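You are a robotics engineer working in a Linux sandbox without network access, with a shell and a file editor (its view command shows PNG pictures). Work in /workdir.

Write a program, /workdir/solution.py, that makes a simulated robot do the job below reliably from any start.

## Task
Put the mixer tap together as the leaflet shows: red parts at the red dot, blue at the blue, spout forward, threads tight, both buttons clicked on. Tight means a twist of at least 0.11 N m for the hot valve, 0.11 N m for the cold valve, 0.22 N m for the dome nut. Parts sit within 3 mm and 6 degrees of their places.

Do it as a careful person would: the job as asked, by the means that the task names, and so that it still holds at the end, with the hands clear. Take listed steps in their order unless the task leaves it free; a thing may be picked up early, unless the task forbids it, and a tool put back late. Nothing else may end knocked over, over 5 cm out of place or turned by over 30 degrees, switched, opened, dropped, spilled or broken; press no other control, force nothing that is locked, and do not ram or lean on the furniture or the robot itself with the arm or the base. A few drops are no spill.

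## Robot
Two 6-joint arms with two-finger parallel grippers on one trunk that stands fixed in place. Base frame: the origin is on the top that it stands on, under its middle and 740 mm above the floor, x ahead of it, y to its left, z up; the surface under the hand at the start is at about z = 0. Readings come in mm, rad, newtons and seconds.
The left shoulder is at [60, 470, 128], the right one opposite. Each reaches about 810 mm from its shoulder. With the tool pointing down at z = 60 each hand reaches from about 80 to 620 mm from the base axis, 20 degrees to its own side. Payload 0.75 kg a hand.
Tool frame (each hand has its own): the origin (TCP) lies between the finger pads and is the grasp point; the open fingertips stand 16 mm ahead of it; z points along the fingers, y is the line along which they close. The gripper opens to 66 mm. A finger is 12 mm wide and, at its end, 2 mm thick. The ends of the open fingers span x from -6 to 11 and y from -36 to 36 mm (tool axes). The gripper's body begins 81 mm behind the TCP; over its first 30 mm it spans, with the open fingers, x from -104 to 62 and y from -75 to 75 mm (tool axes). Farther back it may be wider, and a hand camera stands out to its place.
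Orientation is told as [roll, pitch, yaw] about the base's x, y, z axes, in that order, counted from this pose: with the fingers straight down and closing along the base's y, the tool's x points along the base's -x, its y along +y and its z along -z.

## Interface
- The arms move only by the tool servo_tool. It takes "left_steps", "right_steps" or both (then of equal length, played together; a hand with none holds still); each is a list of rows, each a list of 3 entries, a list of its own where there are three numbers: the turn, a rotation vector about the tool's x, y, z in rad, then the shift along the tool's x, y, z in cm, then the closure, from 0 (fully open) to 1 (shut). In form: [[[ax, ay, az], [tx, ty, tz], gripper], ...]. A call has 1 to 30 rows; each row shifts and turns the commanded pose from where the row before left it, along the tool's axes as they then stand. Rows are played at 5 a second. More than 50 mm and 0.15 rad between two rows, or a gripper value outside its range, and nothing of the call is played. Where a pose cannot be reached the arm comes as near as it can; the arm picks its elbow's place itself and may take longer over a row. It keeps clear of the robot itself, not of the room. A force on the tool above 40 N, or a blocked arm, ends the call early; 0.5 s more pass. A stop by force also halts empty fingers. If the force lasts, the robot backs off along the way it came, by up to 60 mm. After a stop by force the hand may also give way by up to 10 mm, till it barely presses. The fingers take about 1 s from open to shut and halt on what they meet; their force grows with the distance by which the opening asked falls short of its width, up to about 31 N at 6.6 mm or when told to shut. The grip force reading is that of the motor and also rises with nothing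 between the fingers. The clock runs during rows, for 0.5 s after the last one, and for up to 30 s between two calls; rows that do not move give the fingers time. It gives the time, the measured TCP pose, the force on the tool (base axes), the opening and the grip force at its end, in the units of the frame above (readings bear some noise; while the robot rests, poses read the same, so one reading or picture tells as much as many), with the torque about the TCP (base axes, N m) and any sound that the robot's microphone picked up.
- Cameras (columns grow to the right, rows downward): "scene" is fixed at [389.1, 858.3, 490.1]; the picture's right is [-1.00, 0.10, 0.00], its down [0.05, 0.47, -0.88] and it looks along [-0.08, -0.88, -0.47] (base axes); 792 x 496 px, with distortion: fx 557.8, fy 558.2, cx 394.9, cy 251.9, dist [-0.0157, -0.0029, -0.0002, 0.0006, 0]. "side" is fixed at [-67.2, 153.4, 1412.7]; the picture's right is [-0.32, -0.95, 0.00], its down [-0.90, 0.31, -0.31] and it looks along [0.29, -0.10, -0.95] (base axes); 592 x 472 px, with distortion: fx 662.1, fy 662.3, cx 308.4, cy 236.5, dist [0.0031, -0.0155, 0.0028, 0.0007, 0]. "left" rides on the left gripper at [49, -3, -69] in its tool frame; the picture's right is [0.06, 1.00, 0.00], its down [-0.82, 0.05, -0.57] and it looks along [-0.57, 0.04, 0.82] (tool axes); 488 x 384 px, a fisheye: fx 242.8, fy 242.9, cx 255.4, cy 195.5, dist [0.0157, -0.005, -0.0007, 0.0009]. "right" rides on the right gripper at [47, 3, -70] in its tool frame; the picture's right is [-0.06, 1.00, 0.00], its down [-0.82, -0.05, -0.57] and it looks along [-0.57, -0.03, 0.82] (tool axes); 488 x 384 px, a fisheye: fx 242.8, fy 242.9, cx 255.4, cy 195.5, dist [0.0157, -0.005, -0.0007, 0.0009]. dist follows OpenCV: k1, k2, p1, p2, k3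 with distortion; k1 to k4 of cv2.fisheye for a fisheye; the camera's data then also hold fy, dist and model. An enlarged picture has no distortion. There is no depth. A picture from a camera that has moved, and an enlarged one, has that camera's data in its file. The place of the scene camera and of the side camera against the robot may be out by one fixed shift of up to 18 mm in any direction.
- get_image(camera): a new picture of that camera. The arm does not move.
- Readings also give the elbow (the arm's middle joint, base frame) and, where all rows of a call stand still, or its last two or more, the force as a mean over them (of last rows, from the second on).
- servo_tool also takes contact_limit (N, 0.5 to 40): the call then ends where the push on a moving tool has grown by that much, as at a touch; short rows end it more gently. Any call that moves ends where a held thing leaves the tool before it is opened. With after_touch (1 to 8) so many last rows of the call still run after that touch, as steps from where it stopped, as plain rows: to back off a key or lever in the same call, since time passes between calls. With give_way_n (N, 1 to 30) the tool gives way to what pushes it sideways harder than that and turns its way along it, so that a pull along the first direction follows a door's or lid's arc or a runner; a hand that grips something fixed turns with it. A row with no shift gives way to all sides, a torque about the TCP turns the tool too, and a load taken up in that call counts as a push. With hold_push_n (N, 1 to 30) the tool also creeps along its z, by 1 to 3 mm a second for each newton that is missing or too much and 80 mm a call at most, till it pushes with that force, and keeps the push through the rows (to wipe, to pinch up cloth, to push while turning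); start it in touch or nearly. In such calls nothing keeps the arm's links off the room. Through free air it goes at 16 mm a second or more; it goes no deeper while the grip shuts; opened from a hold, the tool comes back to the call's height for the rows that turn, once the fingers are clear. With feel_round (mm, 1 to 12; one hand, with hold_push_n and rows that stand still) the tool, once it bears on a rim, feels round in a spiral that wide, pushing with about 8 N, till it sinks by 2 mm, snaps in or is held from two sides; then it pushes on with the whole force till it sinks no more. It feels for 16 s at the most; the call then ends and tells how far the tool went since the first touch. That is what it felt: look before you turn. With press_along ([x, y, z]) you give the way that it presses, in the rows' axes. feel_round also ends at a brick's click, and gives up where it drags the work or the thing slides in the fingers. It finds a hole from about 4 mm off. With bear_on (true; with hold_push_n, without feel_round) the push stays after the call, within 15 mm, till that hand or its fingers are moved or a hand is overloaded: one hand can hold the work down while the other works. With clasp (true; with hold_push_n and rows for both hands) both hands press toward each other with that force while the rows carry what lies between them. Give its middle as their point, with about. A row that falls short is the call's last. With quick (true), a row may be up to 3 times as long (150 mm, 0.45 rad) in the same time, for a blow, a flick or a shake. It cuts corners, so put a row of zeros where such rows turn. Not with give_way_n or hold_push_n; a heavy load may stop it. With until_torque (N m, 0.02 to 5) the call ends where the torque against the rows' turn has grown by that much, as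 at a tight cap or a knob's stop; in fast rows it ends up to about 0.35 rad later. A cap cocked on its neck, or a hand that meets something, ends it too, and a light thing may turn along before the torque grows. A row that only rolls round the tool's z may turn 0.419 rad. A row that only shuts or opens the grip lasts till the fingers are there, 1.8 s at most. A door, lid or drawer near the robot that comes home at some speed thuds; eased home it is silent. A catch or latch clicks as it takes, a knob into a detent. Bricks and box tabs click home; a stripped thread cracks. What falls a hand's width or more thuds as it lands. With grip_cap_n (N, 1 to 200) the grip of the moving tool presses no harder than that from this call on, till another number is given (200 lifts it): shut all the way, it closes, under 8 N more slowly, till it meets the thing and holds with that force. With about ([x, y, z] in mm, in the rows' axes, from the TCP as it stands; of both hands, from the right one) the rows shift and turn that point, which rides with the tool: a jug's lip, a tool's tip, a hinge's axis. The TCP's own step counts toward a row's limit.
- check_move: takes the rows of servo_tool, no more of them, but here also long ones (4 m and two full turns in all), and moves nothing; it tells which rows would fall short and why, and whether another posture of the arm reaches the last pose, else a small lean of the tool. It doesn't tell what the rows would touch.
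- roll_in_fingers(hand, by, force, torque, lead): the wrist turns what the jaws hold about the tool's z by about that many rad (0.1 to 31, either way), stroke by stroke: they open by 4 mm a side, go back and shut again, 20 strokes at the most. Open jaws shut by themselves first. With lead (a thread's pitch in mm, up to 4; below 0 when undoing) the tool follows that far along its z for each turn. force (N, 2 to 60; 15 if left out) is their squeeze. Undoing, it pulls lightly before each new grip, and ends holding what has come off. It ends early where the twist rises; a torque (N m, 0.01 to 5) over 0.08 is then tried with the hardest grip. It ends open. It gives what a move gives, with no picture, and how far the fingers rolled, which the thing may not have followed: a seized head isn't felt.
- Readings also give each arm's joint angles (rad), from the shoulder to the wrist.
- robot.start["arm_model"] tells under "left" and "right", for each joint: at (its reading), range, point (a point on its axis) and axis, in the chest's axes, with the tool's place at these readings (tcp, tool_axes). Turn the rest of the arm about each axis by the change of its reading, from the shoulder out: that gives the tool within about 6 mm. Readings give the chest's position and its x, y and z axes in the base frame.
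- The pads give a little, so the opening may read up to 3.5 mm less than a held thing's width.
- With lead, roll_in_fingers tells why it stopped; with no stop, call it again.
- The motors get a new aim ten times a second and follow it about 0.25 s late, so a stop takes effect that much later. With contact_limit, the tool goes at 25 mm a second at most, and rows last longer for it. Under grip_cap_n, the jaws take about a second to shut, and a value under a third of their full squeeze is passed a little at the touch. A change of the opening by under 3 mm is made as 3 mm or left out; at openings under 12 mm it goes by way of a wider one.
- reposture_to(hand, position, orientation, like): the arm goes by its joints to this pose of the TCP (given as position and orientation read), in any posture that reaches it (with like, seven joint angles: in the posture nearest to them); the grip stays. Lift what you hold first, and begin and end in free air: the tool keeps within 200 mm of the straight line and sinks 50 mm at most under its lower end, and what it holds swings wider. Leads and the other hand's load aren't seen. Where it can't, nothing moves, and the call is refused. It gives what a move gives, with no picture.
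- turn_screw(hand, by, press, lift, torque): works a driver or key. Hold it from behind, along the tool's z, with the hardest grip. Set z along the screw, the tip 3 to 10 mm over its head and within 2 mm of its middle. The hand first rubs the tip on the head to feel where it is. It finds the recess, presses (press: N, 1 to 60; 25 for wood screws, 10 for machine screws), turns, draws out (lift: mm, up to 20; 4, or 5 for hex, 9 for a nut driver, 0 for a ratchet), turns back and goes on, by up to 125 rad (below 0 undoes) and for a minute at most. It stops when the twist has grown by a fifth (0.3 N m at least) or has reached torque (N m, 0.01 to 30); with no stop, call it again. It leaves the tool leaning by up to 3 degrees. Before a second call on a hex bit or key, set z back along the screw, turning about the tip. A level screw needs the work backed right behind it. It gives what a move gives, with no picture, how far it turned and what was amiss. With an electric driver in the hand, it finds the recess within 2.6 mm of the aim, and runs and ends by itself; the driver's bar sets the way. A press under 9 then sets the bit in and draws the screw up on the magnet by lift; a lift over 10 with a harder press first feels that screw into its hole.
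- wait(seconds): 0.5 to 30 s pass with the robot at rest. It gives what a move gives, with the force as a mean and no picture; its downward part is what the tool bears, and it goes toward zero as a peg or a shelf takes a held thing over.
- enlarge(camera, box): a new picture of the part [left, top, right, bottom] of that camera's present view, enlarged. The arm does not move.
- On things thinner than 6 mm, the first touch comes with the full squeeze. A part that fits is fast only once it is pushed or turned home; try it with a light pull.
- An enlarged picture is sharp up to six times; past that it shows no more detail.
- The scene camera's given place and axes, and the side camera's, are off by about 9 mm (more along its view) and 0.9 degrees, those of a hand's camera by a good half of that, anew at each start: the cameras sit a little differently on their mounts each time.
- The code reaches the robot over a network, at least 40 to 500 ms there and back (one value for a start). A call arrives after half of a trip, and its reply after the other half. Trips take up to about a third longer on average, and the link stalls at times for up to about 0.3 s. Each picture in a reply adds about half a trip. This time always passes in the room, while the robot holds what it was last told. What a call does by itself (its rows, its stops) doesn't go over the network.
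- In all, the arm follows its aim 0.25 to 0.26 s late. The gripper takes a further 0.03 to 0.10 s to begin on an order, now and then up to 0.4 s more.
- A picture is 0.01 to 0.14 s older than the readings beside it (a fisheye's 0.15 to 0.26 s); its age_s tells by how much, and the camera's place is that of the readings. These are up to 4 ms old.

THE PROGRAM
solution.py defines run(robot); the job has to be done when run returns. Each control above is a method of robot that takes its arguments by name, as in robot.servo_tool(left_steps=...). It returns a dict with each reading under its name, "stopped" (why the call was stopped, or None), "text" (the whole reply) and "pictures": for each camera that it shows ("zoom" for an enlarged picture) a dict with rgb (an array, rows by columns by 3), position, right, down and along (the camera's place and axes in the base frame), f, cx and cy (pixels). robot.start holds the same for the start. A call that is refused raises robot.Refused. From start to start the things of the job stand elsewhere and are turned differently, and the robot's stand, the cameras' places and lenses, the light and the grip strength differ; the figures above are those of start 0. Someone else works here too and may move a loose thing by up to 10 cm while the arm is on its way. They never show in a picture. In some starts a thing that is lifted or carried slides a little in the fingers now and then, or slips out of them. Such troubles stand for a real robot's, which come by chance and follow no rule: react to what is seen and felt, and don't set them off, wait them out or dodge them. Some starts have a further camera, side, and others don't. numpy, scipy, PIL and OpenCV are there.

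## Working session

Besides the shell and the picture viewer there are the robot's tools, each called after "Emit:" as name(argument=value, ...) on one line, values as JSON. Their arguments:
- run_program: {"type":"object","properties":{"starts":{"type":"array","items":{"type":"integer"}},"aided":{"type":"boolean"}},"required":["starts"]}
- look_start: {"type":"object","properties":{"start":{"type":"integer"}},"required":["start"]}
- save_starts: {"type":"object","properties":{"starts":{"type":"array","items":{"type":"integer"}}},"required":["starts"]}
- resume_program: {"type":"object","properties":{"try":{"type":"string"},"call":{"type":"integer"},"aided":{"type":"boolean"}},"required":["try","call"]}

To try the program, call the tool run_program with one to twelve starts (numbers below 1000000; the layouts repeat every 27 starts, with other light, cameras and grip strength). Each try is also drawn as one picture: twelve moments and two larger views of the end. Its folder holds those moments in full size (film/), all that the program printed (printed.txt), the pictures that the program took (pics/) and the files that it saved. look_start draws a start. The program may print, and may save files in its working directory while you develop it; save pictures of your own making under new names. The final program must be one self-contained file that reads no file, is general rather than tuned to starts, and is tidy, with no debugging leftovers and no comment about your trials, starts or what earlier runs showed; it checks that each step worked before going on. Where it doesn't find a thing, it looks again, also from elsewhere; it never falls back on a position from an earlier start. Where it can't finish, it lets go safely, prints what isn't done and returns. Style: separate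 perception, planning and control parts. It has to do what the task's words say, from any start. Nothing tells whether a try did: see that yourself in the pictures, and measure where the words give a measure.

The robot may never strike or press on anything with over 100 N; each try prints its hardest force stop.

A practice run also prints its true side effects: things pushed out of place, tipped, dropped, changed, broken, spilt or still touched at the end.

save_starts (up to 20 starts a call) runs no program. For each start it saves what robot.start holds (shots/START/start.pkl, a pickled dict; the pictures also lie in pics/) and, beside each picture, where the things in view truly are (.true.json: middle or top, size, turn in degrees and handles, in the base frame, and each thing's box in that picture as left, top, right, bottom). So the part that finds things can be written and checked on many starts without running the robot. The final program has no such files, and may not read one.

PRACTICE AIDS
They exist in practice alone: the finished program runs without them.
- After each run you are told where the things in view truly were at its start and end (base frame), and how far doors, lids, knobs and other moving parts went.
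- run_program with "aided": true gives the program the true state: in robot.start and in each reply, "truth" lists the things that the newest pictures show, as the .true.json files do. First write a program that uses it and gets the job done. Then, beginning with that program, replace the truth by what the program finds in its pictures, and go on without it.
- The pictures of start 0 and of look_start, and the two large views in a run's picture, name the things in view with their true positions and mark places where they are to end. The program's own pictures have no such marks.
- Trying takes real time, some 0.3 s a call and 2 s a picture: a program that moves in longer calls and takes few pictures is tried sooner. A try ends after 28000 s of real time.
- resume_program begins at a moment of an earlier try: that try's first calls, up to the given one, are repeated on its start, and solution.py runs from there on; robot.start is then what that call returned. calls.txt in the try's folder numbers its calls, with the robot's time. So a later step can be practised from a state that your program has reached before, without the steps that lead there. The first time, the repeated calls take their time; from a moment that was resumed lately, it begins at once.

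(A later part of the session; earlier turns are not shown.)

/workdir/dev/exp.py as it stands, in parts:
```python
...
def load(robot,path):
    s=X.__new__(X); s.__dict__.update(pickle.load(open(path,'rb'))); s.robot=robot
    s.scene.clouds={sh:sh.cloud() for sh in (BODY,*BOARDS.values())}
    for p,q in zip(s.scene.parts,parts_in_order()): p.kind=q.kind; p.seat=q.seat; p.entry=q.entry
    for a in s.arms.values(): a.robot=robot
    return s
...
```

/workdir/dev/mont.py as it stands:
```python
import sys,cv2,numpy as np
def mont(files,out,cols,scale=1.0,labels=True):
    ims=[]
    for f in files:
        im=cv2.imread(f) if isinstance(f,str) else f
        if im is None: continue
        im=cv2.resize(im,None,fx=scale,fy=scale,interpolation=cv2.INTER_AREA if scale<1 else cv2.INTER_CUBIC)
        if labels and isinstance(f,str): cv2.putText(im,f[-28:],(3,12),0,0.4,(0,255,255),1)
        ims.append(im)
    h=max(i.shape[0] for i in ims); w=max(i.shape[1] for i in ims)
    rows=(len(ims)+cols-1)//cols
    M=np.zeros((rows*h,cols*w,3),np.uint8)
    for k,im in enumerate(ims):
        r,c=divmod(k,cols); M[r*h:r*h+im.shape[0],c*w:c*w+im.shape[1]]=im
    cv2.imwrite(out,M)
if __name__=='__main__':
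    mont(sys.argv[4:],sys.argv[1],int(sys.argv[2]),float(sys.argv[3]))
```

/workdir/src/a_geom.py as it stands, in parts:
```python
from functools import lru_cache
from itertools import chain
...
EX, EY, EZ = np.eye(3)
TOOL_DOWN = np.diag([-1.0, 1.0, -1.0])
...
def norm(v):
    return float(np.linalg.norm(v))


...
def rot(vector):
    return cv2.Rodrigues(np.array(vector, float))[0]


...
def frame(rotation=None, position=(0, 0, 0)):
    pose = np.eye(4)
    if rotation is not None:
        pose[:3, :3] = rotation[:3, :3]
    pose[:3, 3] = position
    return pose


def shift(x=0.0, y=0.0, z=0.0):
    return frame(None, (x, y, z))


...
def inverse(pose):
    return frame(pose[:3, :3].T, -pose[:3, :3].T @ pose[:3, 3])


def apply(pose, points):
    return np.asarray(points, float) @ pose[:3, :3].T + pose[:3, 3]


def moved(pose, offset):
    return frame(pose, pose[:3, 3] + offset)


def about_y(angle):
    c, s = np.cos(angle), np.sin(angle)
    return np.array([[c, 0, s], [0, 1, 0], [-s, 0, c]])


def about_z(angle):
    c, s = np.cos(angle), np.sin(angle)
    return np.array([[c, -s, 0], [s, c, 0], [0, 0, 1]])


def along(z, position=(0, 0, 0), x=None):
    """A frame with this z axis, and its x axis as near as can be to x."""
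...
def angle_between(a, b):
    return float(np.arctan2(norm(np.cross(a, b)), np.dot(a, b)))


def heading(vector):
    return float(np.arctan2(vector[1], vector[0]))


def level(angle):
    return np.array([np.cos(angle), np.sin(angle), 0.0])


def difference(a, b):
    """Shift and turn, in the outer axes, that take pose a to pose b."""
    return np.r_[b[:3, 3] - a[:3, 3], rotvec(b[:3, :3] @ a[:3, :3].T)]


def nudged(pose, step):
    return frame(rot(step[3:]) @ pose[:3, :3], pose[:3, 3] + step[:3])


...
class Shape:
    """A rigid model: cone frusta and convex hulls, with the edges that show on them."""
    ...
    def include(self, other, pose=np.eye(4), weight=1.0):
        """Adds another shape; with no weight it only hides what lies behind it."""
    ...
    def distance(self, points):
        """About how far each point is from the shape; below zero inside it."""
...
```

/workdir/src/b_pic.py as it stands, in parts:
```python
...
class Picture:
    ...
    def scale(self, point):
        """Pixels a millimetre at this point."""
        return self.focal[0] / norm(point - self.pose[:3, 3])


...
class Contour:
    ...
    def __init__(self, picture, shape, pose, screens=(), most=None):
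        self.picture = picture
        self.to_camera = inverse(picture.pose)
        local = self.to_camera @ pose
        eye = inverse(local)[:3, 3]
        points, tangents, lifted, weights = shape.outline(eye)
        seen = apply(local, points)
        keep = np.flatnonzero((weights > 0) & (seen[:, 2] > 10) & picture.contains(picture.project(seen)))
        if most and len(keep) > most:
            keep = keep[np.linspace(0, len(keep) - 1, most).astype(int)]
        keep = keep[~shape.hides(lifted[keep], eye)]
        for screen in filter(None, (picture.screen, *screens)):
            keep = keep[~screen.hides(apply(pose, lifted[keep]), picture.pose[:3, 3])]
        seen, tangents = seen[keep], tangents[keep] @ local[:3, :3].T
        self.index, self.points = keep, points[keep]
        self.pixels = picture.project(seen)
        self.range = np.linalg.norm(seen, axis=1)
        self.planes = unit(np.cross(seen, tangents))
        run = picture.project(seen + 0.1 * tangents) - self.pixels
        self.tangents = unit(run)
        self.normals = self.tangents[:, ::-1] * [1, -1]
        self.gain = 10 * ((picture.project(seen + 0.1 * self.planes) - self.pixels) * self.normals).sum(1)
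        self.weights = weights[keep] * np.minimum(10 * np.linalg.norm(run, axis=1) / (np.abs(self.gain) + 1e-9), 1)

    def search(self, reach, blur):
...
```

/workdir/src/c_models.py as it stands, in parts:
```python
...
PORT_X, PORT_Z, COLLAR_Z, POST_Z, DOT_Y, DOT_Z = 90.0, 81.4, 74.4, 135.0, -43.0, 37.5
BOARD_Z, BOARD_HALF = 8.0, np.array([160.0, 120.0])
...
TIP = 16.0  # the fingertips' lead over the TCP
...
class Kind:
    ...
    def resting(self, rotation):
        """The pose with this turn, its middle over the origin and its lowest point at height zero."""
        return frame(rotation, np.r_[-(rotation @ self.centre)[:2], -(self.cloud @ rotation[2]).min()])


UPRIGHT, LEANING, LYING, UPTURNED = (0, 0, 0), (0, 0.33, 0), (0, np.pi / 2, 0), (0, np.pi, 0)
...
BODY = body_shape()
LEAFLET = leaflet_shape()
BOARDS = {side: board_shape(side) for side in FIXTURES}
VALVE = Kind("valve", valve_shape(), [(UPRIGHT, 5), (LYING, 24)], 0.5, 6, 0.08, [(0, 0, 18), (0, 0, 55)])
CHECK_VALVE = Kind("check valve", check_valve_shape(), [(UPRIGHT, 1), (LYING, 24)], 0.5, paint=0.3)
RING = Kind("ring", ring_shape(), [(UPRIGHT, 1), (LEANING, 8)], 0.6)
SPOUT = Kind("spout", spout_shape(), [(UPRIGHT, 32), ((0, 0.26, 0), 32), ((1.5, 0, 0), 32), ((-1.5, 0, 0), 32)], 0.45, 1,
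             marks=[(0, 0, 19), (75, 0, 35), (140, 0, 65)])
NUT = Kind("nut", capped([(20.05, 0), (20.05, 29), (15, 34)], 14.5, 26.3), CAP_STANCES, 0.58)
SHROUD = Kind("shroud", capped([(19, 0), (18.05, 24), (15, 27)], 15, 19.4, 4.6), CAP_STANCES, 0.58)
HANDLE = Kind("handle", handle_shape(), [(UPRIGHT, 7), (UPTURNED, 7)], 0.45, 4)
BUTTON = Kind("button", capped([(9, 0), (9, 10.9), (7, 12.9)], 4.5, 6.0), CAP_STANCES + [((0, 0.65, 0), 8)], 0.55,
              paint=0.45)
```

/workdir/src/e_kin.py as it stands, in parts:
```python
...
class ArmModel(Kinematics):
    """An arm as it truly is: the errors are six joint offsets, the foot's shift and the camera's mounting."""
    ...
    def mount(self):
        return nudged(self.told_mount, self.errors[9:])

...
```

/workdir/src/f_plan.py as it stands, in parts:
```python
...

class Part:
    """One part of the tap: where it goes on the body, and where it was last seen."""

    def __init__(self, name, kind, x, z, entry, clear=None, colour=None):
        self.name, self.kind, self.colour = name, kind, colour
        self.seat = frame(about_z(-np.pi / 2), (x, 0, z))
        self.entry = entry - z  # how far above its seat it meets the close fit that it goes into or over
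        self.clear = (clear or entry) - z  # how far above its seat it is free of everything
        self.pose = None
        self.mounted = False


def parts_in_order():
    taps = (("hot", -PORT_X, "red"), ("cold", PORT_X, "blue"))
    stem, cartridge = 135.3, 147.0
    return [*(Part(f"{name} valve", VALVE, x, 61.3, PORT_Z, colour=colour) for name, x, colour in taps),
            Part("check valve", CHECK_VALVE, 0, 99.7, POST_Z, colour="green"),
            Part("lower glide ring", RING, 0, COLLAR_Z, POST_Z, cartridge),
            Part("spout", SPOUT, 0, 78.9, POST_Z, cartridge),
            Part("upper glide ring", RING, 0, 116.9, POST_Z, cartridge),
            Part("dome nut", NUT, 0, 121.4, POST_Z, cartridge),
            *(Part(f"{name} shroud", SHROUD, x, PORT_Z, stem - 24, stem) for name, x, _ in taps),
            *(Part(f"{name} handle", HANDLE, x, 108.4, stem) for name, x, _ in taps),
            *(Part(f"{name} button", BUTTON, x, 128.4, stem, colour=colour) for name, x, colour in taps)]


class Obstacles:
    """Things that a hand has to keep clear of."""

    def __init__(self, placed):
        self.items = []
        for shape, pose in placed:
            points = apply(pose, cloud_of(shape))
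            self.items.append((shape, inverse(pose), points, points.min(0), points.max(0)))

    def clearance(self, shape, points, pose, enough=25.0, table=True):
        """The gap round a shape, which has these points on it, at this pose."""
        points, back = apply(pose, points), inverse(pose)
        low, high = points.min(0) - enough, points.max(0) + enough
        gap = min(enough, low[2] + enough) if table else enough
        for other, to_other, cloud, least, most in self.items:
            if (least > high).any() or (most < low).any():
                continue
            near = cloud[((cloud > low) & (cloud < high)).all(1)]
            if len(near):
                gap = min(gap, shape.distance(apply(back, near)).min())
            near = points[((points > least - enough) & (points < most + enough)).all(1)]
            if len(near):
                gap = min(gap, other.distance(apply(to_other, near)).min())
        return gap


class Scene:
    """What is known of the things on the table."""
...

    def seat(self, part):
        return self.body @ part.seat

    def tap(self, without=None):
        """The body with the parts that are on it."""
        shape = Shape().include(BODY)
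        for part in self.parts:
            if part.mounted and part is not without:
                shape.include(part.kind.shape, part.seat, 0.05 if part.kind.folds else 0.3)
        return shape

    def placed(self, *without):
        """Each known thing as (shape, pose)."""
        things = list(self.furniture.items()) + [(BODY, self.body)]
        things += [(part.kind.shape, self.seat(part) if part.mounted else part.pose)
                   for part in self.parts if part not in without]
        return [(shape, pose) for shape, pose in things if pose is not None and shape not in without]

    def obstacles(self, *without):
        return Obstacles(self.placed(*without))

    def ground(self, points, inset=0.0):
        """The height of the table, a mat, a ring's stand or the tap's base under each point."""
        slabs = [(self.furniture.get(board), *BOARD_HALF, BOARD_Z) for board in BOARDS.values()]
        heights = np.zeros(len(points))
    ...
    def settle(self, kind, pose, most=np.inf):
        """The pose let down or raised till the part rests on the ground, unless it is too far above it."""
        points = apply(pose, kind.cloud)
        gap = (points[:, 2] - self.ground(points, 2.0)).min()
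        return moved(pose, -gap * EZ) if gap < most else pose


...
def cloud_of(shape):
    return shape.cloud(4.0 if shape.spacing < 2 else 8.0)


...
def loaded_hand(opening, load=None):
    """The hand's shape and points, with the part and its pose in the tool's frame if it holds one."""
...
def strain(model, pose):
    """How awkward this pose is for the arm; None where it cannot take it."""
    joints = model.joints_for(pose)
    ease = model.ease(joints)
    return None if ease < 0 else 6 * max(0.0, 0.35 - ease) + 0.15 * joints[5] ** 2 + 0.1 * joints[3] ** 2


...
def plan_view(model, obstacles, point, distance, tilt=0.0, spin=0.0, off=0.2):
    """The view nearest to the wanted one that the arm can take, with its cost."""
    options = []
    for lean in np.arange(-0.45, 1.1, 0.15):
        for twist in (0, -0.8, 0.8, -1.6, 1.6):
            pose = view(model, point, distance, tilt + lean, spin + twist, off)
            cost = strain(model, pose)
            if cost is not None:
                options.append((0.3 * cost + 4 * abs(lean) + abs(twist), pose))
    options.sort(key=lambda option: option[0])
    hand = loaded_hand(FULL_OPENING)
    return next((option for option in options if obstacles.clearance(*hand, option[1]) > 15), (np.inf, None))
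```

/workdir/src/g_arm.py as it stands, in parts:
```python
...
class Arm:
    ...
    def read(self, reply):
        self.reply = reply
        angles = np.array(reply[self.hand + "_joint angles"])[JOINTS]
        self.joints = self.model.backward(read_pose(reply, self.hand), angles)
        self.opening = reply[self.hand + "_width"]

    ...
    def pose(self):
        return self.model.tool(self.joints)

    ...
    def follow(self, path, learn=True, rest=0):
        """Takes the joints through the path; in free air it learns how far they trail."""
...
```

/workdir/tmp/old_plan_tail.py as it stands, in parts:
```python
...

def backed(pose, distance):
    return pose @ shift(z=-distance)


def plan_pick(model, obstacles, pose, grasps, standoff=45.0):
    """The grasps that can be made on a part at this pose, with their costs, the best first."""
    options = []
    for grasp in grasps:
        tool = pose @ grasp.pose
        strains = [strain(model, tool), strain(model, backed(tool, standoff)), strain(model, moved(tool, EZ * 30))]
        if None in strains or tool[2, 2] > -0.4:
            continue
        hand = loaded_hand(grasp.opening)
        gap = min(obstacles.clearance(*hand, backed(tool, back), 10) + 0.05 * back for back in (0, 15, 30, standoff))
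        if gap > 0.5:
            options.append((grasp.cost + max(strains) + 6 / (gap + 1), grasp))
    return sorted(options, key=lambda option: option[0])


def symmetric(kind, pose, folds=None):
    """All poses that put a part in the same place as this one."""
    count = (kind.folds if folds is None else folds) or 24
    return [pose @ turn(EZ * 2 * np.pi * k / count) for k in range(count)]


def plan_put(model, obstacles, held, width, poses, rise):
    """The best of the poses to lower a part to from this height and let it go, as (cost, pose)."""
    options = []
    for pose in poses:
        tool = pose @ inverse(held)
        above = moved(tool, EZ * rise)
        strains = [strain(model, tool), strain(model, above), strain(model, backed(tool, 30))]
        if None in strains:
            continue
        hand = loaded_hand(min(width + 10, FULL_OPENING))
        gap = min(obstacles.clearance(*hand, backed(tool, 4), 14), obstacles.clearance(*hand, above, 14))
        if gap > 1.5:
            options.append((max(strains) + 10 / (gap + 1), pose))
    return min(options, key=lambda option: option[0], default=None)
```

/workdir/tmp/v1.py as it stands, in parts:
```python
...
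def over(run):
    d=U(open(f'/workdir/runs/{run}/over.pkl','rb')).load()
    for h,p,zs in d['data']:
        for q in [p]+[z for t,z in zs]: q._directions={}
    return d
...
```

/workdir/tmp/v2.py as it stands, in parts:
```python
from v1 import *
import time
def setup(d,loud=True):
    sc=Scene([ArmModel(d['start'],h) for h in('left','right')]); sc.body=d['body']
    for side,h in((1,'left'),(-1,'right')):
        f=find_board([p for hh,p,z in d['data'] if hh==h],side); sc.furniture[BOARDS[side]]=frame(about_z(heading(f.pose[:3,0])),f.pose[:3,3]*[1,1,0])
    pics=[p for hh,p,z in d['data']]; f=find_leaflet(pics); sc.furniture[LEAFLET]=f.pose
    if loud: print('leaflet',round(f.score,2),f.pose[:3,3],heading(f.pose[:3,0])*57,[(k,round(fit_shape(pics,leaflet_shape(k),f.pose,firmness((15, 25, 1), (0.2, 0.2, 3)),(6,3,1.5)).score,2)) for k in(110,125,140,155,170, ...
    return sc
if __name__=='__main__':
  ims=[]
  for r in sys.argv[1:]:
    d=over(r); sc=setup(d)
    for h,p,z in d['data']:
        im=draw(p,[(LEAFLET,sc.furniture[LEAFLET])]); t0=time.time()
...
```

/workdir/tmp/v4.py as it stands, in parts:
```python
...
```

View /workdir/tmp/a.png

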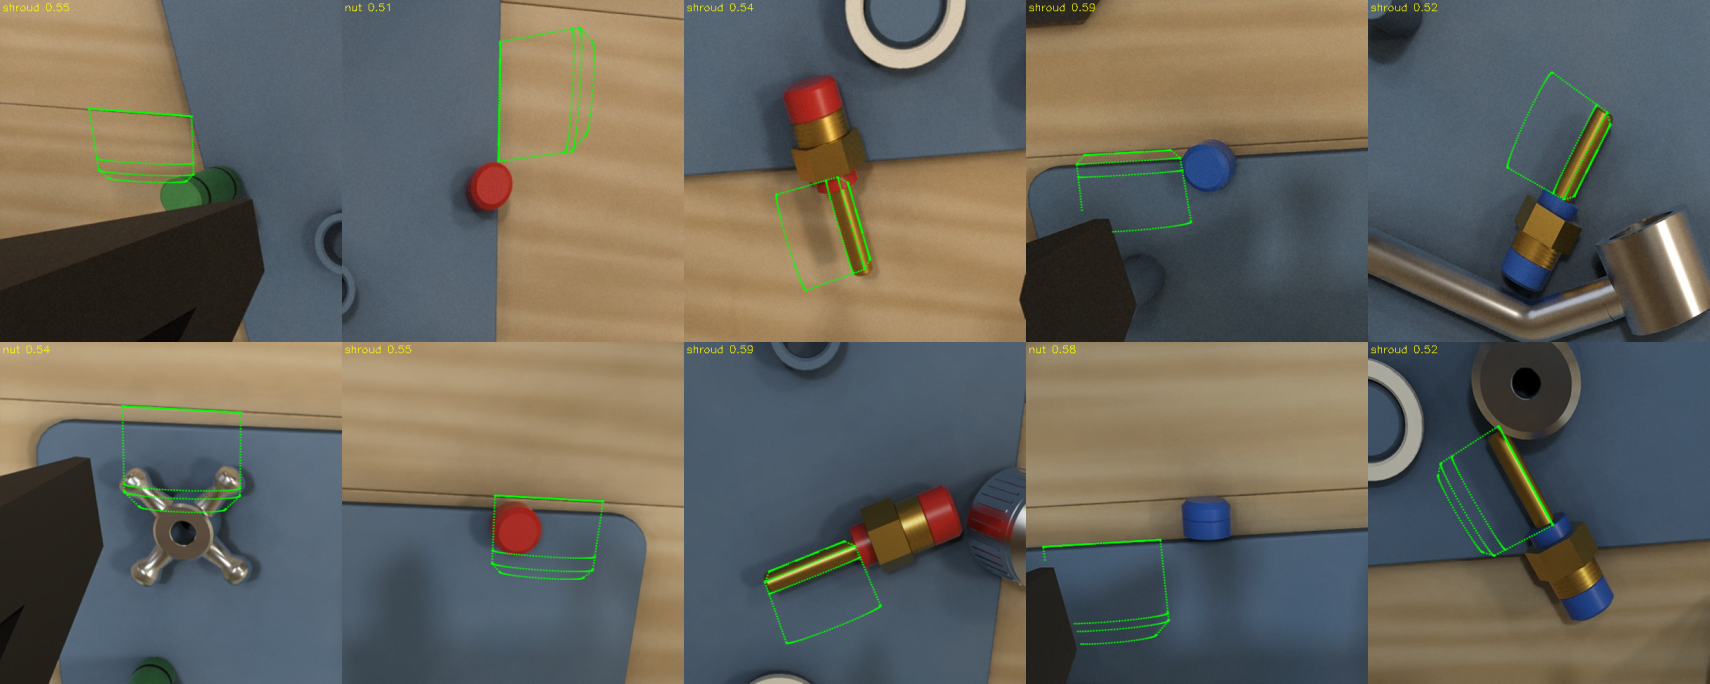

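```bash
cd /workdir && python - <<'EOF'
p='src/b_pic.py'; s=open(p).read()
s=s.replace("""        self.weights = weights[keep] * np.minimum(10 * np.linalg.norm(run, axis=1) / (np.abs(self.gain) + 1e-9), 1)
""","""        lengths = np.minimum(10 * np.linalg.norm(run, axis=1) / (np.abs(self.gain) + 1e-9), 1)
        cell = 1.2 * picture.scale(pose[:3, 3]) * (len(points) / most if most and len(points) > most else 1)
        cells = (self.pixels // cell).astype(int) @ [1, 331] % 8191  # samples that fall together count once
        self.weights = weights[keep] * lengths / np.maximum(np.bincount(cells, lengths)[cells] / 1.6, 1)
""")
s=s.replace("""        cell = 1.2 * picture.scale(pose[:3, 3]) * (len(points) / most if most and len(points) > most else 1)
        cells = (self.pixels // cell).astype(int) @ [1, 331] % 8191  # samples that fall together count once
""","""        cell = 1.2 * picture.scale(pose[:3, 3])  # samples that fall together count once
        cells = (self.pixels // cell).astype(int) @ [1, 331] % 8191
""")
s=s.replace("        self.range = np.linalg.norm(seen, axis=1)\n","")
open(p,'w').write(s)
EOF
cd tmp && python v4.py 024_start0 024_start5 024_start15 | cut -c1-130
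```

```text
cross handle  t  0 -> tilt   0 err [2. 4. 1.]  handl 0.56 189 | shrou 0.20 62 | ring 0.16 60 0.9s
check valve   t  0 -> tilt   1 err [ 1.  1. -1.]  check 0.73 88 | shrou 0.46 131 | nut 0.41 124 1.3s
hot button    t  0 -> tilt   1 err [ 3.  3. -1.]  butto 0.82 109 | nut 0.40 113 | shrou 0.40 95 2.1s
dome nut      t  0 -> tilt   0 err [ 3.  1. -0.]  nut 0.80 233 | shrou 0.53 153 | ring 0.29 98 1.3s
valve shroud  t  0 -> tilt   1 err [ 3.  1. -0.]  shrou 0.72 243 | nut 0.41 132 | ring 0.25 96 1.3s
glide ring    t  0 -> tilt   4 err [ 3.  0. -0.]  ring 0.87 335 | nut 0.39 120 | shrou 0.31 97 1.7s
hot valve     t 90 -> tilt  89 err [ 2. -0.  1.]  valve 0.77 231 | shrou 0.47 91 | butto 0.59 55 2.2s
cross handle  t  0 -> tilt   0 err [-0.  2.  2.]  handl 0.63 212 | shrou 0.21 65 | ring 0.19 72 1.1s
cold button   t  0 -> tilt   0 err [-1.  1. -1.]  butto 0.80 106 | shrou 0.49 97 | nut 0.46 90 1.8s
cold valve    t 90 -> tilt  90 err [-1.  1.  2.]  valve 0.86 263 | shrou 0.45 92 | nut 0.35 105 1.8s
valve shroud  t 15 -> tilt  15 err [ 0. -0.  0.]  shrou 0.71 233 | nut 0.31 104 | ring 0.23 83 1.1s
glide ring    t  0 -> tilt   1 err [-1.  1.  4.]  ring 0.83 319 | nut 0.45 140 | shrou 0.37 124 1.1s
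cross handle  t  0 -> tilt   1 err [2. 1. 0.]  handl 0.70 228 | nut 0.44 116 | shrou 0.36 109 1.3s
hot button    t  0 -> tilt   1 err [ 3.  1. -1.]  butto 0.83 106 | nut 0.40 105 | shrou 0.40 96 2.0s
check valve   t  0 -> tilt   0 err [ 2. -1. -1.]  check 0.81 145 | nut 0.26 64 | shrou 0.28 58 1.4s
hot valve     t 90 -> tilt  90 err [ 2. -0.  2.]  valve 0.83 238 | shrou 0.53 100 | nut 0.30 68 1.7s
dome nut      t 23 -> tilt  22 err [ 3.  1. -0.]  nut 0.72 221 | shrou 0.51 124 | butto 0.44 56 1.7s
valve shroud  t  0 -> tilt   0 err [2. 0. 6.]  shrou 0.80 264 | nut 0.44 141 | ring 0.30 105 1.1s
glide ring    t  0 -> tilt   8 err [ 3. -1.  4.]  ring 0.88 330 | shrou 0.47 132 | nut 0.38 116 1.1s
cross handle  t  0 -> tilt   0 err [2. 1. 2.]  handl 0.66 221 | shrou 0.27 54 | nut 0.26 56 1.1s
cold button   t 90 -> tilt  90 err [ 2.  0. -1.]  butto 0.71 72 | nut 0.42 109 | shrou 0.40 104 1.9s
valve shroud  t  0 -> tilt   6 err [ 4.  1. -0.]  shrou 0.86 256 | ring 0.29 111 | nut 0.31 96 1.5s
glide ring    t  0 -> tilt   1 err [1. 2. 4.]  ring 0.86 329 | nut 0.46 142 | shrou 0.42 139 1.2s
cold valve    t 90 -> tilt  90 err [3. 2. 2.]  valve 0.76 235 | shrou 0.41 106 | nut 0.36 109 1.8s
cross handle  t  0 -> tilt   0 err [2. 3. 0.]  handl 0.64 214 | shrou 0.22 55 | nut 0.18 57 1.0s
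hot button    t 35 -> tilt  35 err [2. 2. 0.]  butto 0.76 98 | nut 0.38 81 | shrou 0.31 88 1.9s
valve shroud  t  0 -> tilt   0 err [ 1.  2. -1.]  shrou 0.74 240 | nut 0.40 118 | ring 0.26 93 1.2s
check valve   t  0 -> tilt   0 err [-450. -148.   13.]  valve 0.00 0 | valve 0.00 0 | check 0.00 0 0.2s
hot valve     t 90 -> tilt  90 err [2. 2. 0.]  valve 0.81 243 | nut 0.37 78 | shrou 0.35 68 1.8s
dome nut      t  0 -> tilt   0 err [ 1.  2. -0.]  nut 0.73 137 | ring 0.58 99 | shrou 0.40 75 0.9s
glide ring    t  0 -> tilt   3 err [ 2.  1. -1.]  ring 0.84 322 | shrou 0.47 131 | nut 0.38 118 1.2s
cold button   t  0 -> tilt   6 err [-1.  1.  2.]  butto 0.92 104 | valve 0.23 39 | handl 0.15 48 2.1s
valve shroud  t  0 -> tilt   0 err [-2. -0. -1.]  shrou 0.72 172 | nut 0.50 110 | ring 0.38 89 1.1s
cross handle  t  0 -> tilt   1 err [-2. -0.  0.]  handl 0.69 231 | shrou 0.24 64 | ring 0.20 77 1.1s
glide ring    t  0 -> tilt   4 err [-1. -0. -1.]  ring 0.83 315 | nut 0.40 123 | shrou 0.35 117 1.0s
cold valve    t 90 -> tilt  90 err [-2. -0. -0.]  valve 0.77 242 | nut 0.22 78 | ring 0.19 66 1.8s
```

```bash
cd /workdir && python - <<'EOF'
p='src/c_models.py'; s=open(p).read()
s=s.replace("[(UPRIGHT, 5), (LYING, 24)], 0.5, 6","[(UPRIGHT, 5), (LYING, 24)], 0.55, 6").replace("(LYING, 24)], 0.5, paint","(LYING, 24)], 0.55, paint")
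s=s.replace("(LEANING, 8)], 0.6)","(LEANING, 8)], 0.68)").replace("CAP_STANCES, 0.58","CAP_STANCES, 0.62").replace("8)], 0.55,\n","8)], 0.62,\n")
open(p,'w').write(s)

p='src/f_plan.py'; s=open(p).read()
a=s.index('class Part:'); b=s.index('class Obstacles:')
s=s[:a]+'''class Part:
    """One part of the tap: where it goes on the body, and where it is.

    entry: the height of its foot when it meets the close fit that it goes into or over.
    top: the top of what it goes over. mouth: the height in the part at which that close fit begins."""

    def __init__(self, name, kind, x, z, entry, top=0.0, mouth=0.0, colour=None, torque=None):
        self.name, self.kind, self.colour, self.torque = name, kind, colour, torque
        self.seat = frame(about_z(-np.pi / 2), (x, 0, z))
        self.entry, self.clear, self.mouth = entry - z, max(top, entry) - z, mouth * EZ
        self.pose = None  # while it lies loose, if that is known
        self.last = None  # where it was before it was lost
        self.mounted = None  # its pose on the body, once it is there
        self.done = False

    @property
    def sort(self):
        return self.kind, self.colour


def parts_in_order():
    """The parts in the order of the leaflet."""
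    taps = (("hot", -PORT_X, "red"), ("cold", PORT_X, "blue"))
    stem, cartridge = 135.3, 147.0
    return [*(Part(f"{name} valve", VALVE, x, 61.3, PORT_Z, colour=colour, torque=0.25) for name, x, colour in taps),
            Part("check valve", CHECK_VALVE, 0, 99.7, POST_Z, colour="green"),
            Part("lower glide ring", RING, 0, COLLAR_Z, POST_Z, cartridge),
            Part("spout", SPOUT, 0, 78.9, POST_Z, cartridge),
            Part("upper glide ring", RING, 0, 116.9, POST_Z, cartridge),
            Part("dome nut", NUT, 0, 121.4, POST_Z, cartridge, torque=0.4),
            *(Part(f"{name} shroud", SHROUD, x, PORT_Z, stem - 24, stem, 24) for name, x, _ in taps),
            *(Part(f"{name} handle", HANDLE, x, 108.4, stem) for name, x, _ in taps),
            *(Part(f"{name} button", BUTTON, x, 128.4, stem, colour=colour) for name, x, colour in taps)]


'''+s[b:]
a=s.index('    def seat(self'); b=s.index('    def obstacles(self')
s=s[:a]+'''    def seat(self, part):
        return self.body @ part.seat

    def where(self, part):
        return part.pose if part.mounted is None else self.body @ part.mounted

    def loose(self):
        return [part for part in self.parts if part.mounted is None]

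    def tap(self, without=None):
        """The body with the parts that are on it."""
        shape = Shape().include(BODY)
        for part in self.parts:
            if part.mounted is not None and part is not without:
                shape.include(part.kind.shape, part.mounted, 0.05 if part.kind is SPOUT else 0.5)
        return shape

    def placed(self, *without):
        """Each known thing as (shape, pose)."""
        things = list(self.furniture.items()) + [(BODY, self.body)]
        things += [(part.kind.shape, self.where(part)) for part in self.parts if part not in without]
        return [(shape, pose) for shape, pose in things if pose is not None and shape not in without]

'''+s[b:]
s=s.replace("""    \"\"\"How awkward this pose is for the arm; None where it cannot take it.\"\"\"""","""    \"\"\"How awkward this pose is for the arm; without end where it cannot take it.\"\"\"""")
s=s.replace("return None if ease < 0 else","return np.inf if ease < 0 else")
s=s.replace("            if cost is not None:\n","            if cost < np.inf:\n")
s=s.rstrip()+'''


def backed(pose, distance):
    return pose @ shift(z=-distance)


def cheapest(options, extra):
    """The best of some (cost, option); extra, the slow part of a cost, is only reckoned while it can matter."""
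    best = (np.inf, None)
    for cost, option in sorted(options, key=lambda entry: entry[0]):
        if cost >= best[0]:
            break
        best = min(best, (cost + extra(option), option), key=lambda entry: entry[0])
    return best


class Grip:
    """How the fingers can take a kind of part.

    holds, the best first: the height at which the pads take it, and how far the fingertips reach past that.
    lean: how far the tool may lean from the part's axis when it puts the part on the tap."""

    LEANS = np.radians([0, 10, 20, 35, 45, 55, 65, 80, 100, 115, 135, 160, 170, 180])

    def __init__(self, width, holds, lean, azimuths=range(0, 360, 15), x=0.0):
        self.width, self.holds, self.lean, self.azimuths, self.x = width, holds, np.radians(lean + 1), azimuths, x

    @cached_property
    def grasps(self):
        return [Grasp(self, hold, np.radians(azimuth), lean, margin, 0.8 * rank + 0.15 * (16 - margin))
                for rank, hold in enumerate(self.holds) for azimuth in self.azimuths
                for lean in {*self.LEANS, *-self.LEANS[:-1]} for margin in (16, 9)]

    def fits(self, opening):
        return -7 < opening - self.width < 4


class Grasp:
    """The tool's pose in a part's frame, and how far the fingers open for it."""

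    def __init__(self, grip, hold, azimuth, lean, margin, cost=0.0, pad=1.5):
        height, bite = hold
        self.pose = (shift(grip.x, 0, height) @ frame(about_z(azimuth) @ about_y(lean) @ TOOL_DOWN)
                     @ shift(-pad, 0, bite - TIP))
        self.hold, self.azimuth, self.lean, self.opening = hold, azimuth, lean, grip.width + margin
        self.cost = cost + abs(lean) * (1.0 if lean > 0 else 1.5)


GRIPS = {VALVE: Grip(24, [(26, 6), (29, 3)], 65, range(0, 360, 30)),
         CHECK_VALVE: Grip(16, [(41, 3), (36, 4)], 65),
         RING: Grip(40, [(2.3, 3.8)], 20),
         SPOUT: Grip(40, [(33, 4.5), (35, 3.5)], 55, (90, 270)),
         NUT: Grip(40, [(20, 8), (23, 4)], 45),
         SHROUD: Grip(38, [(16, 7), (18, 4)], 35),
         HANDLE: Grip(24, [(14, 6)], 20, range(45, 360, 90)),
         BUTTON: Grip(18, [(7.5, 4), (8.5, 2.5)], 35)}
TURNING_GRIPS = {VALVE: Grip(23, [(26, 0)], 0, range(30, 360, 60)), NUT: Grip(40, [(12, 0)], 0)}
COLLAR_GRIP = Grip(42, [(69, 3)], 35)
OUTLET_GRIP = Grip(17, [(77, 5)], 35, (0, 180), 130)
STANDOFF = 45.0
ROOM = 10.0  # a gap that is as good as any


def approach_cost(model, tool, rise=30.0):
    """How awkward it is to come to this pose along the fingers and to go straight up from it."""
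    slant = angle_between(tool[:3, 2], -EZ)
    if slant > 1.17 or strain(model, tool) == np.inf:
        return np.inf
    return 2 * slant ** 2 + max(strain(model, pose) for pose in (tool, backed(tool, STANDOFF), moved(tool, EZ * rise)))


def crowding(obstacles, opening, tool):
    """How close the open hand comes to things on its way to this pose, where its tips may just touch."""
    hand = loaded_hand(opening)
    gap = ROOM
    for back in (2, 17, 32, STANDOFF):
        gap = min(gap, obstacles.clearance(*hand, backed(tool, back), ROOM) + 0.05 * (back - 2))
        if gap < 0.3:
            return np.inf
    return 10 / (gap + 1) - 10 / (ROOM + 1)


class Planner:
    """Chooses arms, grasps and places."""

    def __init__(self, scene, arms):
        self.scene, self.arms = scene, arms

    def takes(self, pose, grasps, rise=30.0):
        """Each (cost, (arm, grasp)) with which an arm can get to a thing at this pose, were nothing in the way."""
        options = [(grasp.cost + approach_cost(arm.model, pose @ grasp.pose, rise), (arm, grasp))
                   for arm in self.arms if norm(pose[:3, 3] - arm.model.shoulder) < 850
                   for grasp in grasps if pose[2, :3] @ grasp.pose[:3, 2] < -0.39]
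        return [option for option in options if option[0] < np.inf]

    def take(self, shape, pose, grasps, obstacles, onward=lambda arm, grasp: 0.0, rise=30.0):
        """The best (cost, (arm, grasp)) for a thing; onward gives the cost of what is to follow."""
        itself = Obstacles([(shape, pose)])

        def extra(option):
            tool, opening = pose @ option[1].pose, option[1].opening
            cost = crowding(obstacles, opening, tool)
            if cost == np.inf or itself.clearance(*loaded_hand(opening), tool, 3, table=False) < 0:
                return np.inf
            return cost + onward(*option)

        return cheapest(self.takes(pose, grasps, rise), extra)

    def put(self, arm, kind, held, poses, obstacles, rise=30.0):
        """The best (cost, pose) of these to let a held part down to."""
        return cheapest([(approach_cost(arm.model, pose @ inverse(held), rise), pose) for pose in poses],
                        lambda pose: crowding(obstacles, GRIPS[kind].width + 10, pose @ inverse(held)))

    def seating(self, arm, part, held, obstacles):
        """The best (cost, pose) for a held part on its way down to its seat."""
        count = (0 if part.torque else part.kind.folds) or 24
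        start = min(part.entry - 3, 10)
        poses = [self.scene.seat(part) @ frame(about_z(2 * np.pi * k / count), EZ * start) for k in range(count)]
        return self.put(arm, part.kind, held, poses, obstacles, part.clear - start + 15)

    def mounting(self, part, source):
        """The best (cost, (arm, grasp)) to take the source part straight to this part's seat."""
        grip, obstacles, known = GRIPS[part.kind], self.scene.obstacles(source), {}

        def onward(arm, grasp):
            key = (arm, grasp.hold, grasp.lean, grasp.azimuth * (part.kind is SPOUT))
            if key not in known:
                known[key] = self.seating(arm, part, inverse(grasp.pose), obstacles)[0]
            return known[key]

        return self.take(part.kind.shape, source.pose, [grasp for grasp in grip.grasps if abs(grasp.lean) < grip.lean],
                         obstacles, onward)

    def free_spots(self, part, obstacles, near):
        """Level places with room round them, each with its cost, in reach of the arm that is nearest to the seat."""
        seat = self.scene.seat(part)[:3, 3]
        shoulder = min((arm.model.shoulder for arm in self.arms), key=lambda point: norm(point - seat))
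        spots = np.array([(x, y, 0.0) for x in range(90, 500, 25) for y in range(-475, 500, 25)])
        rim = np.array([level(angle) * 26 for angle in np.arange(8) * np.pi / 4])
        heights = self.scene.ground((spots[:, None] + rim).reshape(-1, 3)).reshape(len(spots), -1)
        spots[:, 2] = heights.max(1)
        gaps = np.min([shape.distance(apply(back, spots + EZ * 20)) for shape, back, *_ in obstacles.items
                       if shape not in BOARDS.values()], axis=0)
        reach = np.linalg.norm((spots - shoulder)[:, :2], axis=1)
        costs = (np.abs(reach - 350) - 130).clip(0) / 25 + (80 - gaps).clip(0) / 12 + np.linalg.norm(spots - near, axis=1) / 200
        good = (np.ptp(heights, axis=1) == 0) & (spots[:, 2] <= BOARD_Z) & (gaps > 45)
        return sorted(zip(costs[good], spots[good]), key=lambda entry: entry[0])

    def setting_down(self, arm, part, held, spots, obstacles):
        """The best (cost, pose) to set a held part down in: upright if that can be done, or else on its side."""
        kind = part.kind
        stances = [(0, (0, 0.26, 0))] if kind is SPOUT else [(0, UPRIGHT)]
        if kind not in (RING, HANDLE, SPOUT):
            stances += [(12, LYING)]
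        options = []
        for cost, vector in stances:
            up = about_z(heading(held[2, :3]) * -1 + np.pi) if vector is LYING else np.eye(3)
            for k in range(12):
                rest = kind.resting(about_z(k * np.pi / 6) @ rot(vector) @ up.T)
                for place_cost, spot in spots:
                    pose = moved(rest, spot)
                    options.append((cost + place_cost + approach_cost(arm.model, pose @ inverse(held)), pose))

        def extra(pose):
            if obstacles.clearance(kind.shape, kind.cloud, moved(pose, EZ * 6), ROOM) < 4:
                return np.inf
            return crowding(obstacles, GRIPS[kind].width + 10, pose @ inverse(held))

        return cheapest(options, extra)

    def staging(self, part):
        """The best (cost, (arm, grasp)) to take a part and set it down where and as it is easier to mount."""
        obstacles, known = self.scene.obstacles(part), {}
        spots = self.free_spots(part, obstacles, part.pose[:3, 3])[:100:4]

        def onward(arm, grasp):
            key = (arm, grasp.hold, grasp.lean, grasp.azimuth * (part.kind is SPOUT))
            if key not in known:
                known[key] = self.setting_down(arm, part, inverse(grasp.pose), spots, obstacles)[0]
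            return known[key]

        return self.take(part.kind.shape, part.pose, GRIPS[part.kind].grasps, obstacles, onward)

    def body_goal(self):
        """Where to slide the body so that both hands reach all of it from above."""
        body, obstacles = self.scene.body, self.scene.obstacles(BODY)
        shoulders = np.array([arm.model.shoulder[:2] for arm in self.arms])
        whole = Shape(6.0).include(BODY).include(SPOUT.shape, self.scene.parts[4].seat)

        def far(pose):
            seats = apply(pose, [(0, 0, 0), (-PORT_X, 0, 0), (PORT_X, 0, 0)])[:, :2]
            reach = np.linalg.norm(seats[:, None] - shoulders, axis=2)
            return ((reach[0] - 505).clip(0) ** 2).sum() + ((reach[1:].min(1) - 505).clip(0) ** 2).sum()

        def crowded(pose):
            start = obstacles.clearance(BODY, cloud_of(BODY), body, 30, False)
            for share in np.arange(1, 7) / 6:
                gap = obstacles.clearance(BODY, cloud_of(BODY), nudged(body, share * difference(body, pose)), 30, False)
                if gap < min(12, start - 1):
                    return np.inf
            return 0.6 * (30 - obstacles.clearance(whole, cloud_of(whole), pose, 30, False)) ** 2

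        poses = [body] + [frame(body, (x, y, 0)) for x in range(200, 380, 10) for y in range(-80, 90, 10)]
        return cheapest([(far(pose) + 150 * (pose is not body) + norm(pose - body), pose) for pose in poses], crowded)[1]
'''
s=s.replace("""            up = about_z(heading(held[2, :3]) * -1 + np.pi) if vector is LYING else np.eye(3)
            for k in range(12):
                rest = kind.resting(about_z(k * np.pi / 6) @ rot(vector) @ up.T)
""","""            spin = about_z(-heading(held[2, :3]) * (vector is LYING))  # so that the fingers come from above
            for k in range(12):
                rest = kind.resting(about_z(k * np.pi / 6) @ rot(vector) @ spin)
""")
open(p,'w').write(s)
p='src/a_geom.py'; s=open(p).read()
s=s.replace("from functools import lru_cache","from functools import cached_property, lru_cache")
open(p,'w').write(s)
EOF
cat > dev/layout.py <<'EOF'
"""scenes from the truth files, for offline planning"""
from core import *
import json,glob
NAMES={'hot valve':VALVE,'cold valve':VALVE,'check valve':CHECK_VALVE,'glide ring':RING,'swivel spout':SPOUT,'dome nut':NUT,'valve shroud':SHROUD,'cross handle':HANDLE,'hot button':BUTTON,'cold button':BUTTON}
class A:
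    def __init__(s,start,h): s.hand=h; s.model=ArmModel(start,h)
def things(n):
    seen={}
    for f in glob.glob(f'/workdir/shots/{n}/pics/*.true.json'):
        for t in json.load(open(f))['things']: seen[(t['name'],tuple(t['centre']))]=t
    return list(seen.values())
def layout(n):
    start=pickle.load(open(f'/workdir/shots/{n}/start.pkl','rb')); arms=[A(start,h) for h in('left','right')]; sc=Scene([a.model for a in arms]); T=things(n)
    for t in T:
        c=np.array(t['centre'],float); y=np.radians(t['yaw'])
        if t['name']=='tap body': sc.body=frame(about_z(y),c*[1,1,0])
        if t['name']=='drying board': sc.furniture[BOARDS[int(np.sign(c[1]))]]=frame(about_z(y+np.pi/2),c*[1,1,0])
    sc.furniture[LEAFLET]=shift(max([560]+[t['centre'][0]+25 for t in T if abs(t['centre'][1])<240 and t['name'] in NAMES]),0,0)
    for t in T:
        if t['name'] not in NAMES: continue
        k=NAMES[t['name']]; c=np.array(t['centre'],float); y=np.radians(t['yaw'])
        ps=[p for p in sc.parts if p.kind is k and p.pose is None and (k not in(VALVE,BUTTON) or p.name==t['name'])]
        if not ps: continue
        if t['tilt']>45 and k is not SPOUT: R=along(level(y),x=-EZ)[:3,:3]
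        elif k is SPOUT: R=about_z(y+np.pi/2)@(rot([np.radians(t['tilt']),0,0]) if t['tilt']>45 else about_y(np.radians(t['tilt'])))
        else:
            R=about_z(y)
            if t['tilt']>5:
                d=min([level(a) for a in np.arange(16)*np.pi/8],key=lambda d:sc.ground(c+d*np.arange(4,30,3)[:,None]).sum())
                R=rot(np.cross(EZ,d)*np.radians(t['tilt']))@R
        ps[0].pose=sc.settle(k,frame(R,c-R@k.centre))
    return sc,arms
EOF
cat > tmp/p1.py <<'EOF'
import sys; sys.path.insert(0,'/workdir/dev')
from layout import *
import time
for n in map(int,sys.argv[1:]):
    sc,arms=layout(n); P=Planner(sc,arms); t0=time.time(); g=P.body_goal()
    print(n,'body',sc.body[:2,3],'->',g[:2,3],[round(norm((g[:3,3]-a.model.shoulder)[:2])) for a in arms],f'{time.time()-t0:.1f}s',end=' ')
    if g is not sc.body:
        def onward(arm,gr): return approach_cost(arm.model,backed(g@gr.pose,45))
        c,o=P.take(BODY,sc.body,[x for x in COLLAR_GRIP.grasps if abs(x.lean)<0.7],sc.obstacles(BODY),onward); print('drag',round(c,1),o and (o[0].hand,round(o[1].lean*57.3)),end=' ')
    sc.body=g; out=[]
    for p in sc.parts:
        t0=time.time(); tw=[q for q in sc.loose() if q.sort==p.sort and q.pose is not None]
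        if not tw: out.append(p.name+' ?'); p.mounted=p.seat; continue
        c,o,q=min([(*P.mounting(p,q),q) for q in tw],key=lambda x:x[0]); p.pose,q.pose=q.pose,p.pose
        s=f"{''.join(w[0] for w in p.name.split())}:"
        if o: s+=f"{o[0].hand[0]}{o[1].lean*57.3:.0f}/{c:.0f}"
        if c>9:
            c,o=P.staging(p); s+=' STAGE '+(f"{o[0].hand[0]}{o[1].lean*57.3:.0f}/{c:.0f}" if o else 'NONE')
        if time.time()-t0>3: s+=f'({time.time()-t0:.0f}s)'
        out.append(s); p.mounted=p.seat
    print(' '.join(out),flush=True)
EOF
cd tmp; (python p1.py $(seq 0 2 26) > o1.txt 2>&1 &  python p1.py $(seq 1 2 25) > o2.txt 2>&1; wait); sort -n o1.txt o2.txt
```

```text
0 body [351. -45.] -> [220. -20.] [515, 478] 0.0s drag 0.0 ('right', 0) hv:l65/6 cv:r65/10 STAGE r100/15 cv:l-10/0 lgr:l0/0 s:r-45/4 ugr:r0/0 dn:l-10/0 hs:l-10/0 cs:r-20/1 hh:r0/0 ch:l0/0 hb:l-10/1 cb:r0/1
1 body [ 397. -119.] -> [220.  10.] [487, 506] 0.0s drag 0.0 ('right', 0) hv:l-45/5 cv:r-45/5 cv:l-10/0 lgr:r0/0 s:r0/0 ugr:l0/0 dn:l0/0 hs:r0/0 cs:l0/0 hh:r0/0 ch:l0/0 hb:l0/1 cb:r-10/1
2 body [274.  25.] -> [220.  10.] [487, 506] 0.1s drag 0.0 ('right', 0) hv: STAGE l100/21 cv:r45/5 cv:l0/0 lgr:r0/0 s:r0/1 ugr:l0/0 dn:l0/0 hs:l0/0 cs:r0/0 hh:l0/0 ch:r0/0 hb:l0/1 cb:r0/1
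3 body [368. -19.] -> [250.   0.] [507, 507] 0.0s drag 0.3 ('right', 0) hv:l65/6 cv:r45/6 cv:l0/0 lgr:l0/0 s:r-45/5 ugr:r0/0 dn:l-20/1 hs:l0/0 cs:r0/0 hh:l0/0 ch:r0/0 hb:l0/1 cb:r0/1
4 body [371.   7.] -> [220.  20.] [478, 515] 0.0s drag 0.4 ('right', -10) hv:l45/6 cv: STAGE r100/20 cv:l-55/5 lgr:r0/0 s:r10/1 ugr:l0/0 dn:l-10/1 hs:l0/0 cs:r-10/0 hh:l0/0 ch:r0/0 hb:l0/1 cb:r0/1
5 body [316. -67.] -> [220. -20.] [515, 478] 0.0s drag 0.0 ('right', 0) hv:l65/6 cv:r65/6 cv:l-10/0 lgr:l0/0 s:r0/1 ugr:r0/0 dn:l-10/0 hs:r0/0 cs:l-10/0 hh:r0/0 ch:l-10/1 hb:l0/1 cb: STAGE r100/17
6 body [361.  76.] -> [260.   0.] [511, 511] 0.1s drag 0.0 ('left', 0) hv:l65/7 cv:r55/5 cv:l0/0 lgr:l0/0 s:r-45/5 ugr:r0/0 dn:l0/0 hs:l0/0 cs:r0/0 hh:l0/0 ch:r0/0 hb:l0/1 cb:r0/1
7 body [430.  64.] -> [200.  30.] [462, 519] 0.1s drag 0.4 ('left', -10) hv:l65/5 cv: STAGE r-80/22 cv:l0/0 lgr:r0/0 s:r-10/1 ugr:l0/0 dn:l0/0 hs:l0/0 cs:r0/0 hh:l0/0 ch:r0/0 hb:l0/1 cb:r0/1
8 body [397.  85.] -> [200.  20.] [471, 510] 0.0s drag 0.0 ('left', 0) hv:l45/6 cv:r55/5 cv:l0/0 lgr:l0/0 s:r0/2 ugr:r0/0 dn:l0/0 hs:l-10/0 cs:r-20/1 hh:r0/0 ch:l0/0 hb:l10/2 cb:r-20/3
9 body [359. -39.] -> [220. -20.] [515, 478] 0.0s drag 0.0 ('right', 0) hv:l-65/6 cv: STAGE r100/15 cv:l-10/0 lgr:l0/0 s:r0/1 ugr:r0/0 dn:l-10/0 hs:r0/0 cs:l0/0 hh:r0/1 ch:l0/0 hb:l-10/1 cb:r0/1
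10 body [351.  -3.] -> [220. -10.] [506, 487] 0.0s drag 0.4 ('left', -10) hv:l45/6 cv:r-45/5 cv:l0/0 lgr:r0/0 s:r0/1 ugr:l0/0 dn:l0/0 hs:r0/0 cs:l0/0 hh:r0/0 ch:l0/0 hb:l-10/1 cb:r0/1
11 body [323. -25.] -> [250.   0.] [507, 507] 0.0s drag 0.0 ('right', 0) hv:l-65/8 cv:r45/5 cv:l0/0 lgr:l0/0 s:r0/1 ugr:r0/0 dn:l0/0 hs:l0/0 cs:r0/0 hh:l0/0 ch:r0/0 hb:l0/1 cb:r0/1
12 body [424. -34.] -> [200. -40.] [529, 452] 0.1s drag 0.4 ('right', -10) hv:l65/5 cv:r-65/6 cv:l-55/6 lgr:r0/0 s:r0/1 ugr:l-10/1 dn:l-10/0 hs:l0/0 cs:r0/0 hh:r-10/1 ch:l-20/4 hb:l0/1 cb:r0/1
13 body [333.   0.] -> [240. -10.] [513, 494] 0.0s drag 0.1 ('right', 0) hv:l-55/6 cv:r55/5 cv:l55/6 lgr:r0/0 s:r0/1 ugr:l0/0 dn:l-20/1 hs:r0/0 cs:l0/0 hh:l-10/1 ch:r-10/3 hb:l10/2 cb:r-10/2
14 body [254.  26.] -> [200.  20.] [471, 510] 0.1s drag 0.0 ('right', 0) hv:l65/7 cv:r-45/5 cv:l0/0 lgr:l0/0 s:r0/0 ugr:r0/0 dn:l0/0 hs:r0/0 cs:l0/0 hh:r0/0 ch:l0/0 hb:l-10/1 cb:r-20/3
15 body [299. -29.] -> [250.   0.] [507, 507] 0.0s drag 0.0 ('right', 0) hv:l-45/5 cv:r-65/6 cv:l0/0 lgr:r0/0 s:r0/0 ugr:l0/0 dn:l0/0 hs:r0/0 cs:l0/0 hh:r0/0 ch:l0/0 hb:l-10/3 cb:r-20/3
16 body [316.  -2.] -> [230. -10.] [509, 490] 0.0s drag 0.0 ('right', 0) hv:l-45/5 cv:r45/6 cv:l0/0 lgr:l0/0 s:r0/1 ugr:r0/0 dn:l0/0 hs:r0/0 cs:l0/0 hh:r0/1 ch:l0/0 hb:l-10/2 cb:r0/1
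17 body [339.  -8.] -> [220.  10.] [487, 506] 0.0s drag 0.0 ('right', 0) hv:l-45/5 cv: STAGE r-100/20 cv: STAGE l100/17 lgr:l0/0 s:r0/0 ugr:r0/6 dn:l0/0 hs:l0/0 cs:r-10/0 hh:r0/0 ch:l0/1 hb:l0/1 cb:r-10/2
18 body [379.  88.] -> [270.  30.] [488, 542] 0.2s drag 0.0 ('left', 0) hv:l65/5 cv:r35/5 cv:l0/0 lgr:l0/0 s:r-10/1 ugr:r-10/1 dn:l-10/1 hs:l0/0 cs:r0/0 hh:l0/0 ch:r0/1 hb:l0/1 cb:r0/1
19 body [331.  43.] -> [230.  10.] [490, 509] 0.0s drag 0.0 ('left', 0) hv:l45/5 cv:r65/8 cv:l0/0 lgr:r0/0 s:r0/1 ugr:l0/0 dn:l0/0 hs:l0/0 cs:r0/0 hh:r-10/1 ch:l10/1 hb:l0/1 cb:r0/1
20 body [311.   5.] -> [220. -20.] [515, 478] 0.0s drag 0.0 ('left', 0) hv:r45/6 cv: STAGE r100/21 cv:l-10/0 lgr:l0/0 s:r0/1 ugr:r0/0 dn:l-10/1 hs:r-10/0 cs:l0/0 hh:r0/0 ch:l0/0 hb:l-10/2 cb:r0/1
21 body [338.  56.] -> [240.   0.] [503, 503] 0.0s drag 0.0 ('left', 0) hv:l45/6 cv:r65/6 cv:l0/0 lgr:r0/0 s:r0/0 ugr:l0/0 dn:l0/0 hs:r0/0 cs:l0/0 hh:l0/0 ch:r-10/1 hb:l0/1 cb:l-10/2
22 body [341. -45.] -> [250.   0.] [507, 507] 0.0s drag 0.0 ('right', 0) hv:l65/7 cv: STAGE r-80/20 cv:l0/0 lgr:l0/0 s:r0/0 ugr:r0/0 dn:l0/0 hs:r0/0 cs:l0/0 hh:r0/0 ch:l0/0 hb:l-20/3 cb:r-10/2
23 body [418. -43.] -> [240.   0.] [503, 503] 0.0s drag 0.4 ('right', -10) hv:l65/8 cv:r35/6 cv:l0/0 lgr:l0/0 s:r0/0 ugr:r0/0 dn:l0/0 hs:l0/0 cs:r0/0 hh:l0/0 ch:r0/0 hb:l0/1 cb:r0/1
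24 body [358. -53.] -> [220.  10.] [487, 506] 0.0s drag 0.0 ('right', 0) hv:l45/6 cv: STAGE r-100/19 cv:l0/0 lgr:r0/0 s:r0/0 ugr:l0/0 dn:l0/0 hs:r0/0 cs:l0/0 hh:r0/0 ch:l0/0 hb:l0/1 cb:r-10/1
25 body [422.  -8.] -> [230. -30.] [528, 472] 0.1s drag 0.5 ('right', -10) hv:l-45/6 cv:r55/6 cv:l-10/0 lgr:r0/0 s:r0/0 ugr:l-10/1 dn:l-10/0 hs:l0/0 cs:r0/0 hh:l0/0 ch:r0/0 hb: STAGE l-55/11(3s) cb:r0/1
26 body [315. -72.] -> [230.  10.] [490, 509] 0.0s drag 0.0 ('right', 0) hv:l-65/8 cv:r45/5 cv:l0/0 lgr:l0/0 s:r0/1 ugr:r0/0 dn:l0/0 hs:r0/0 cs:l0/0 hh:r0/0 ch:l0/0 hb:l0/1 cb:r-10/2
```

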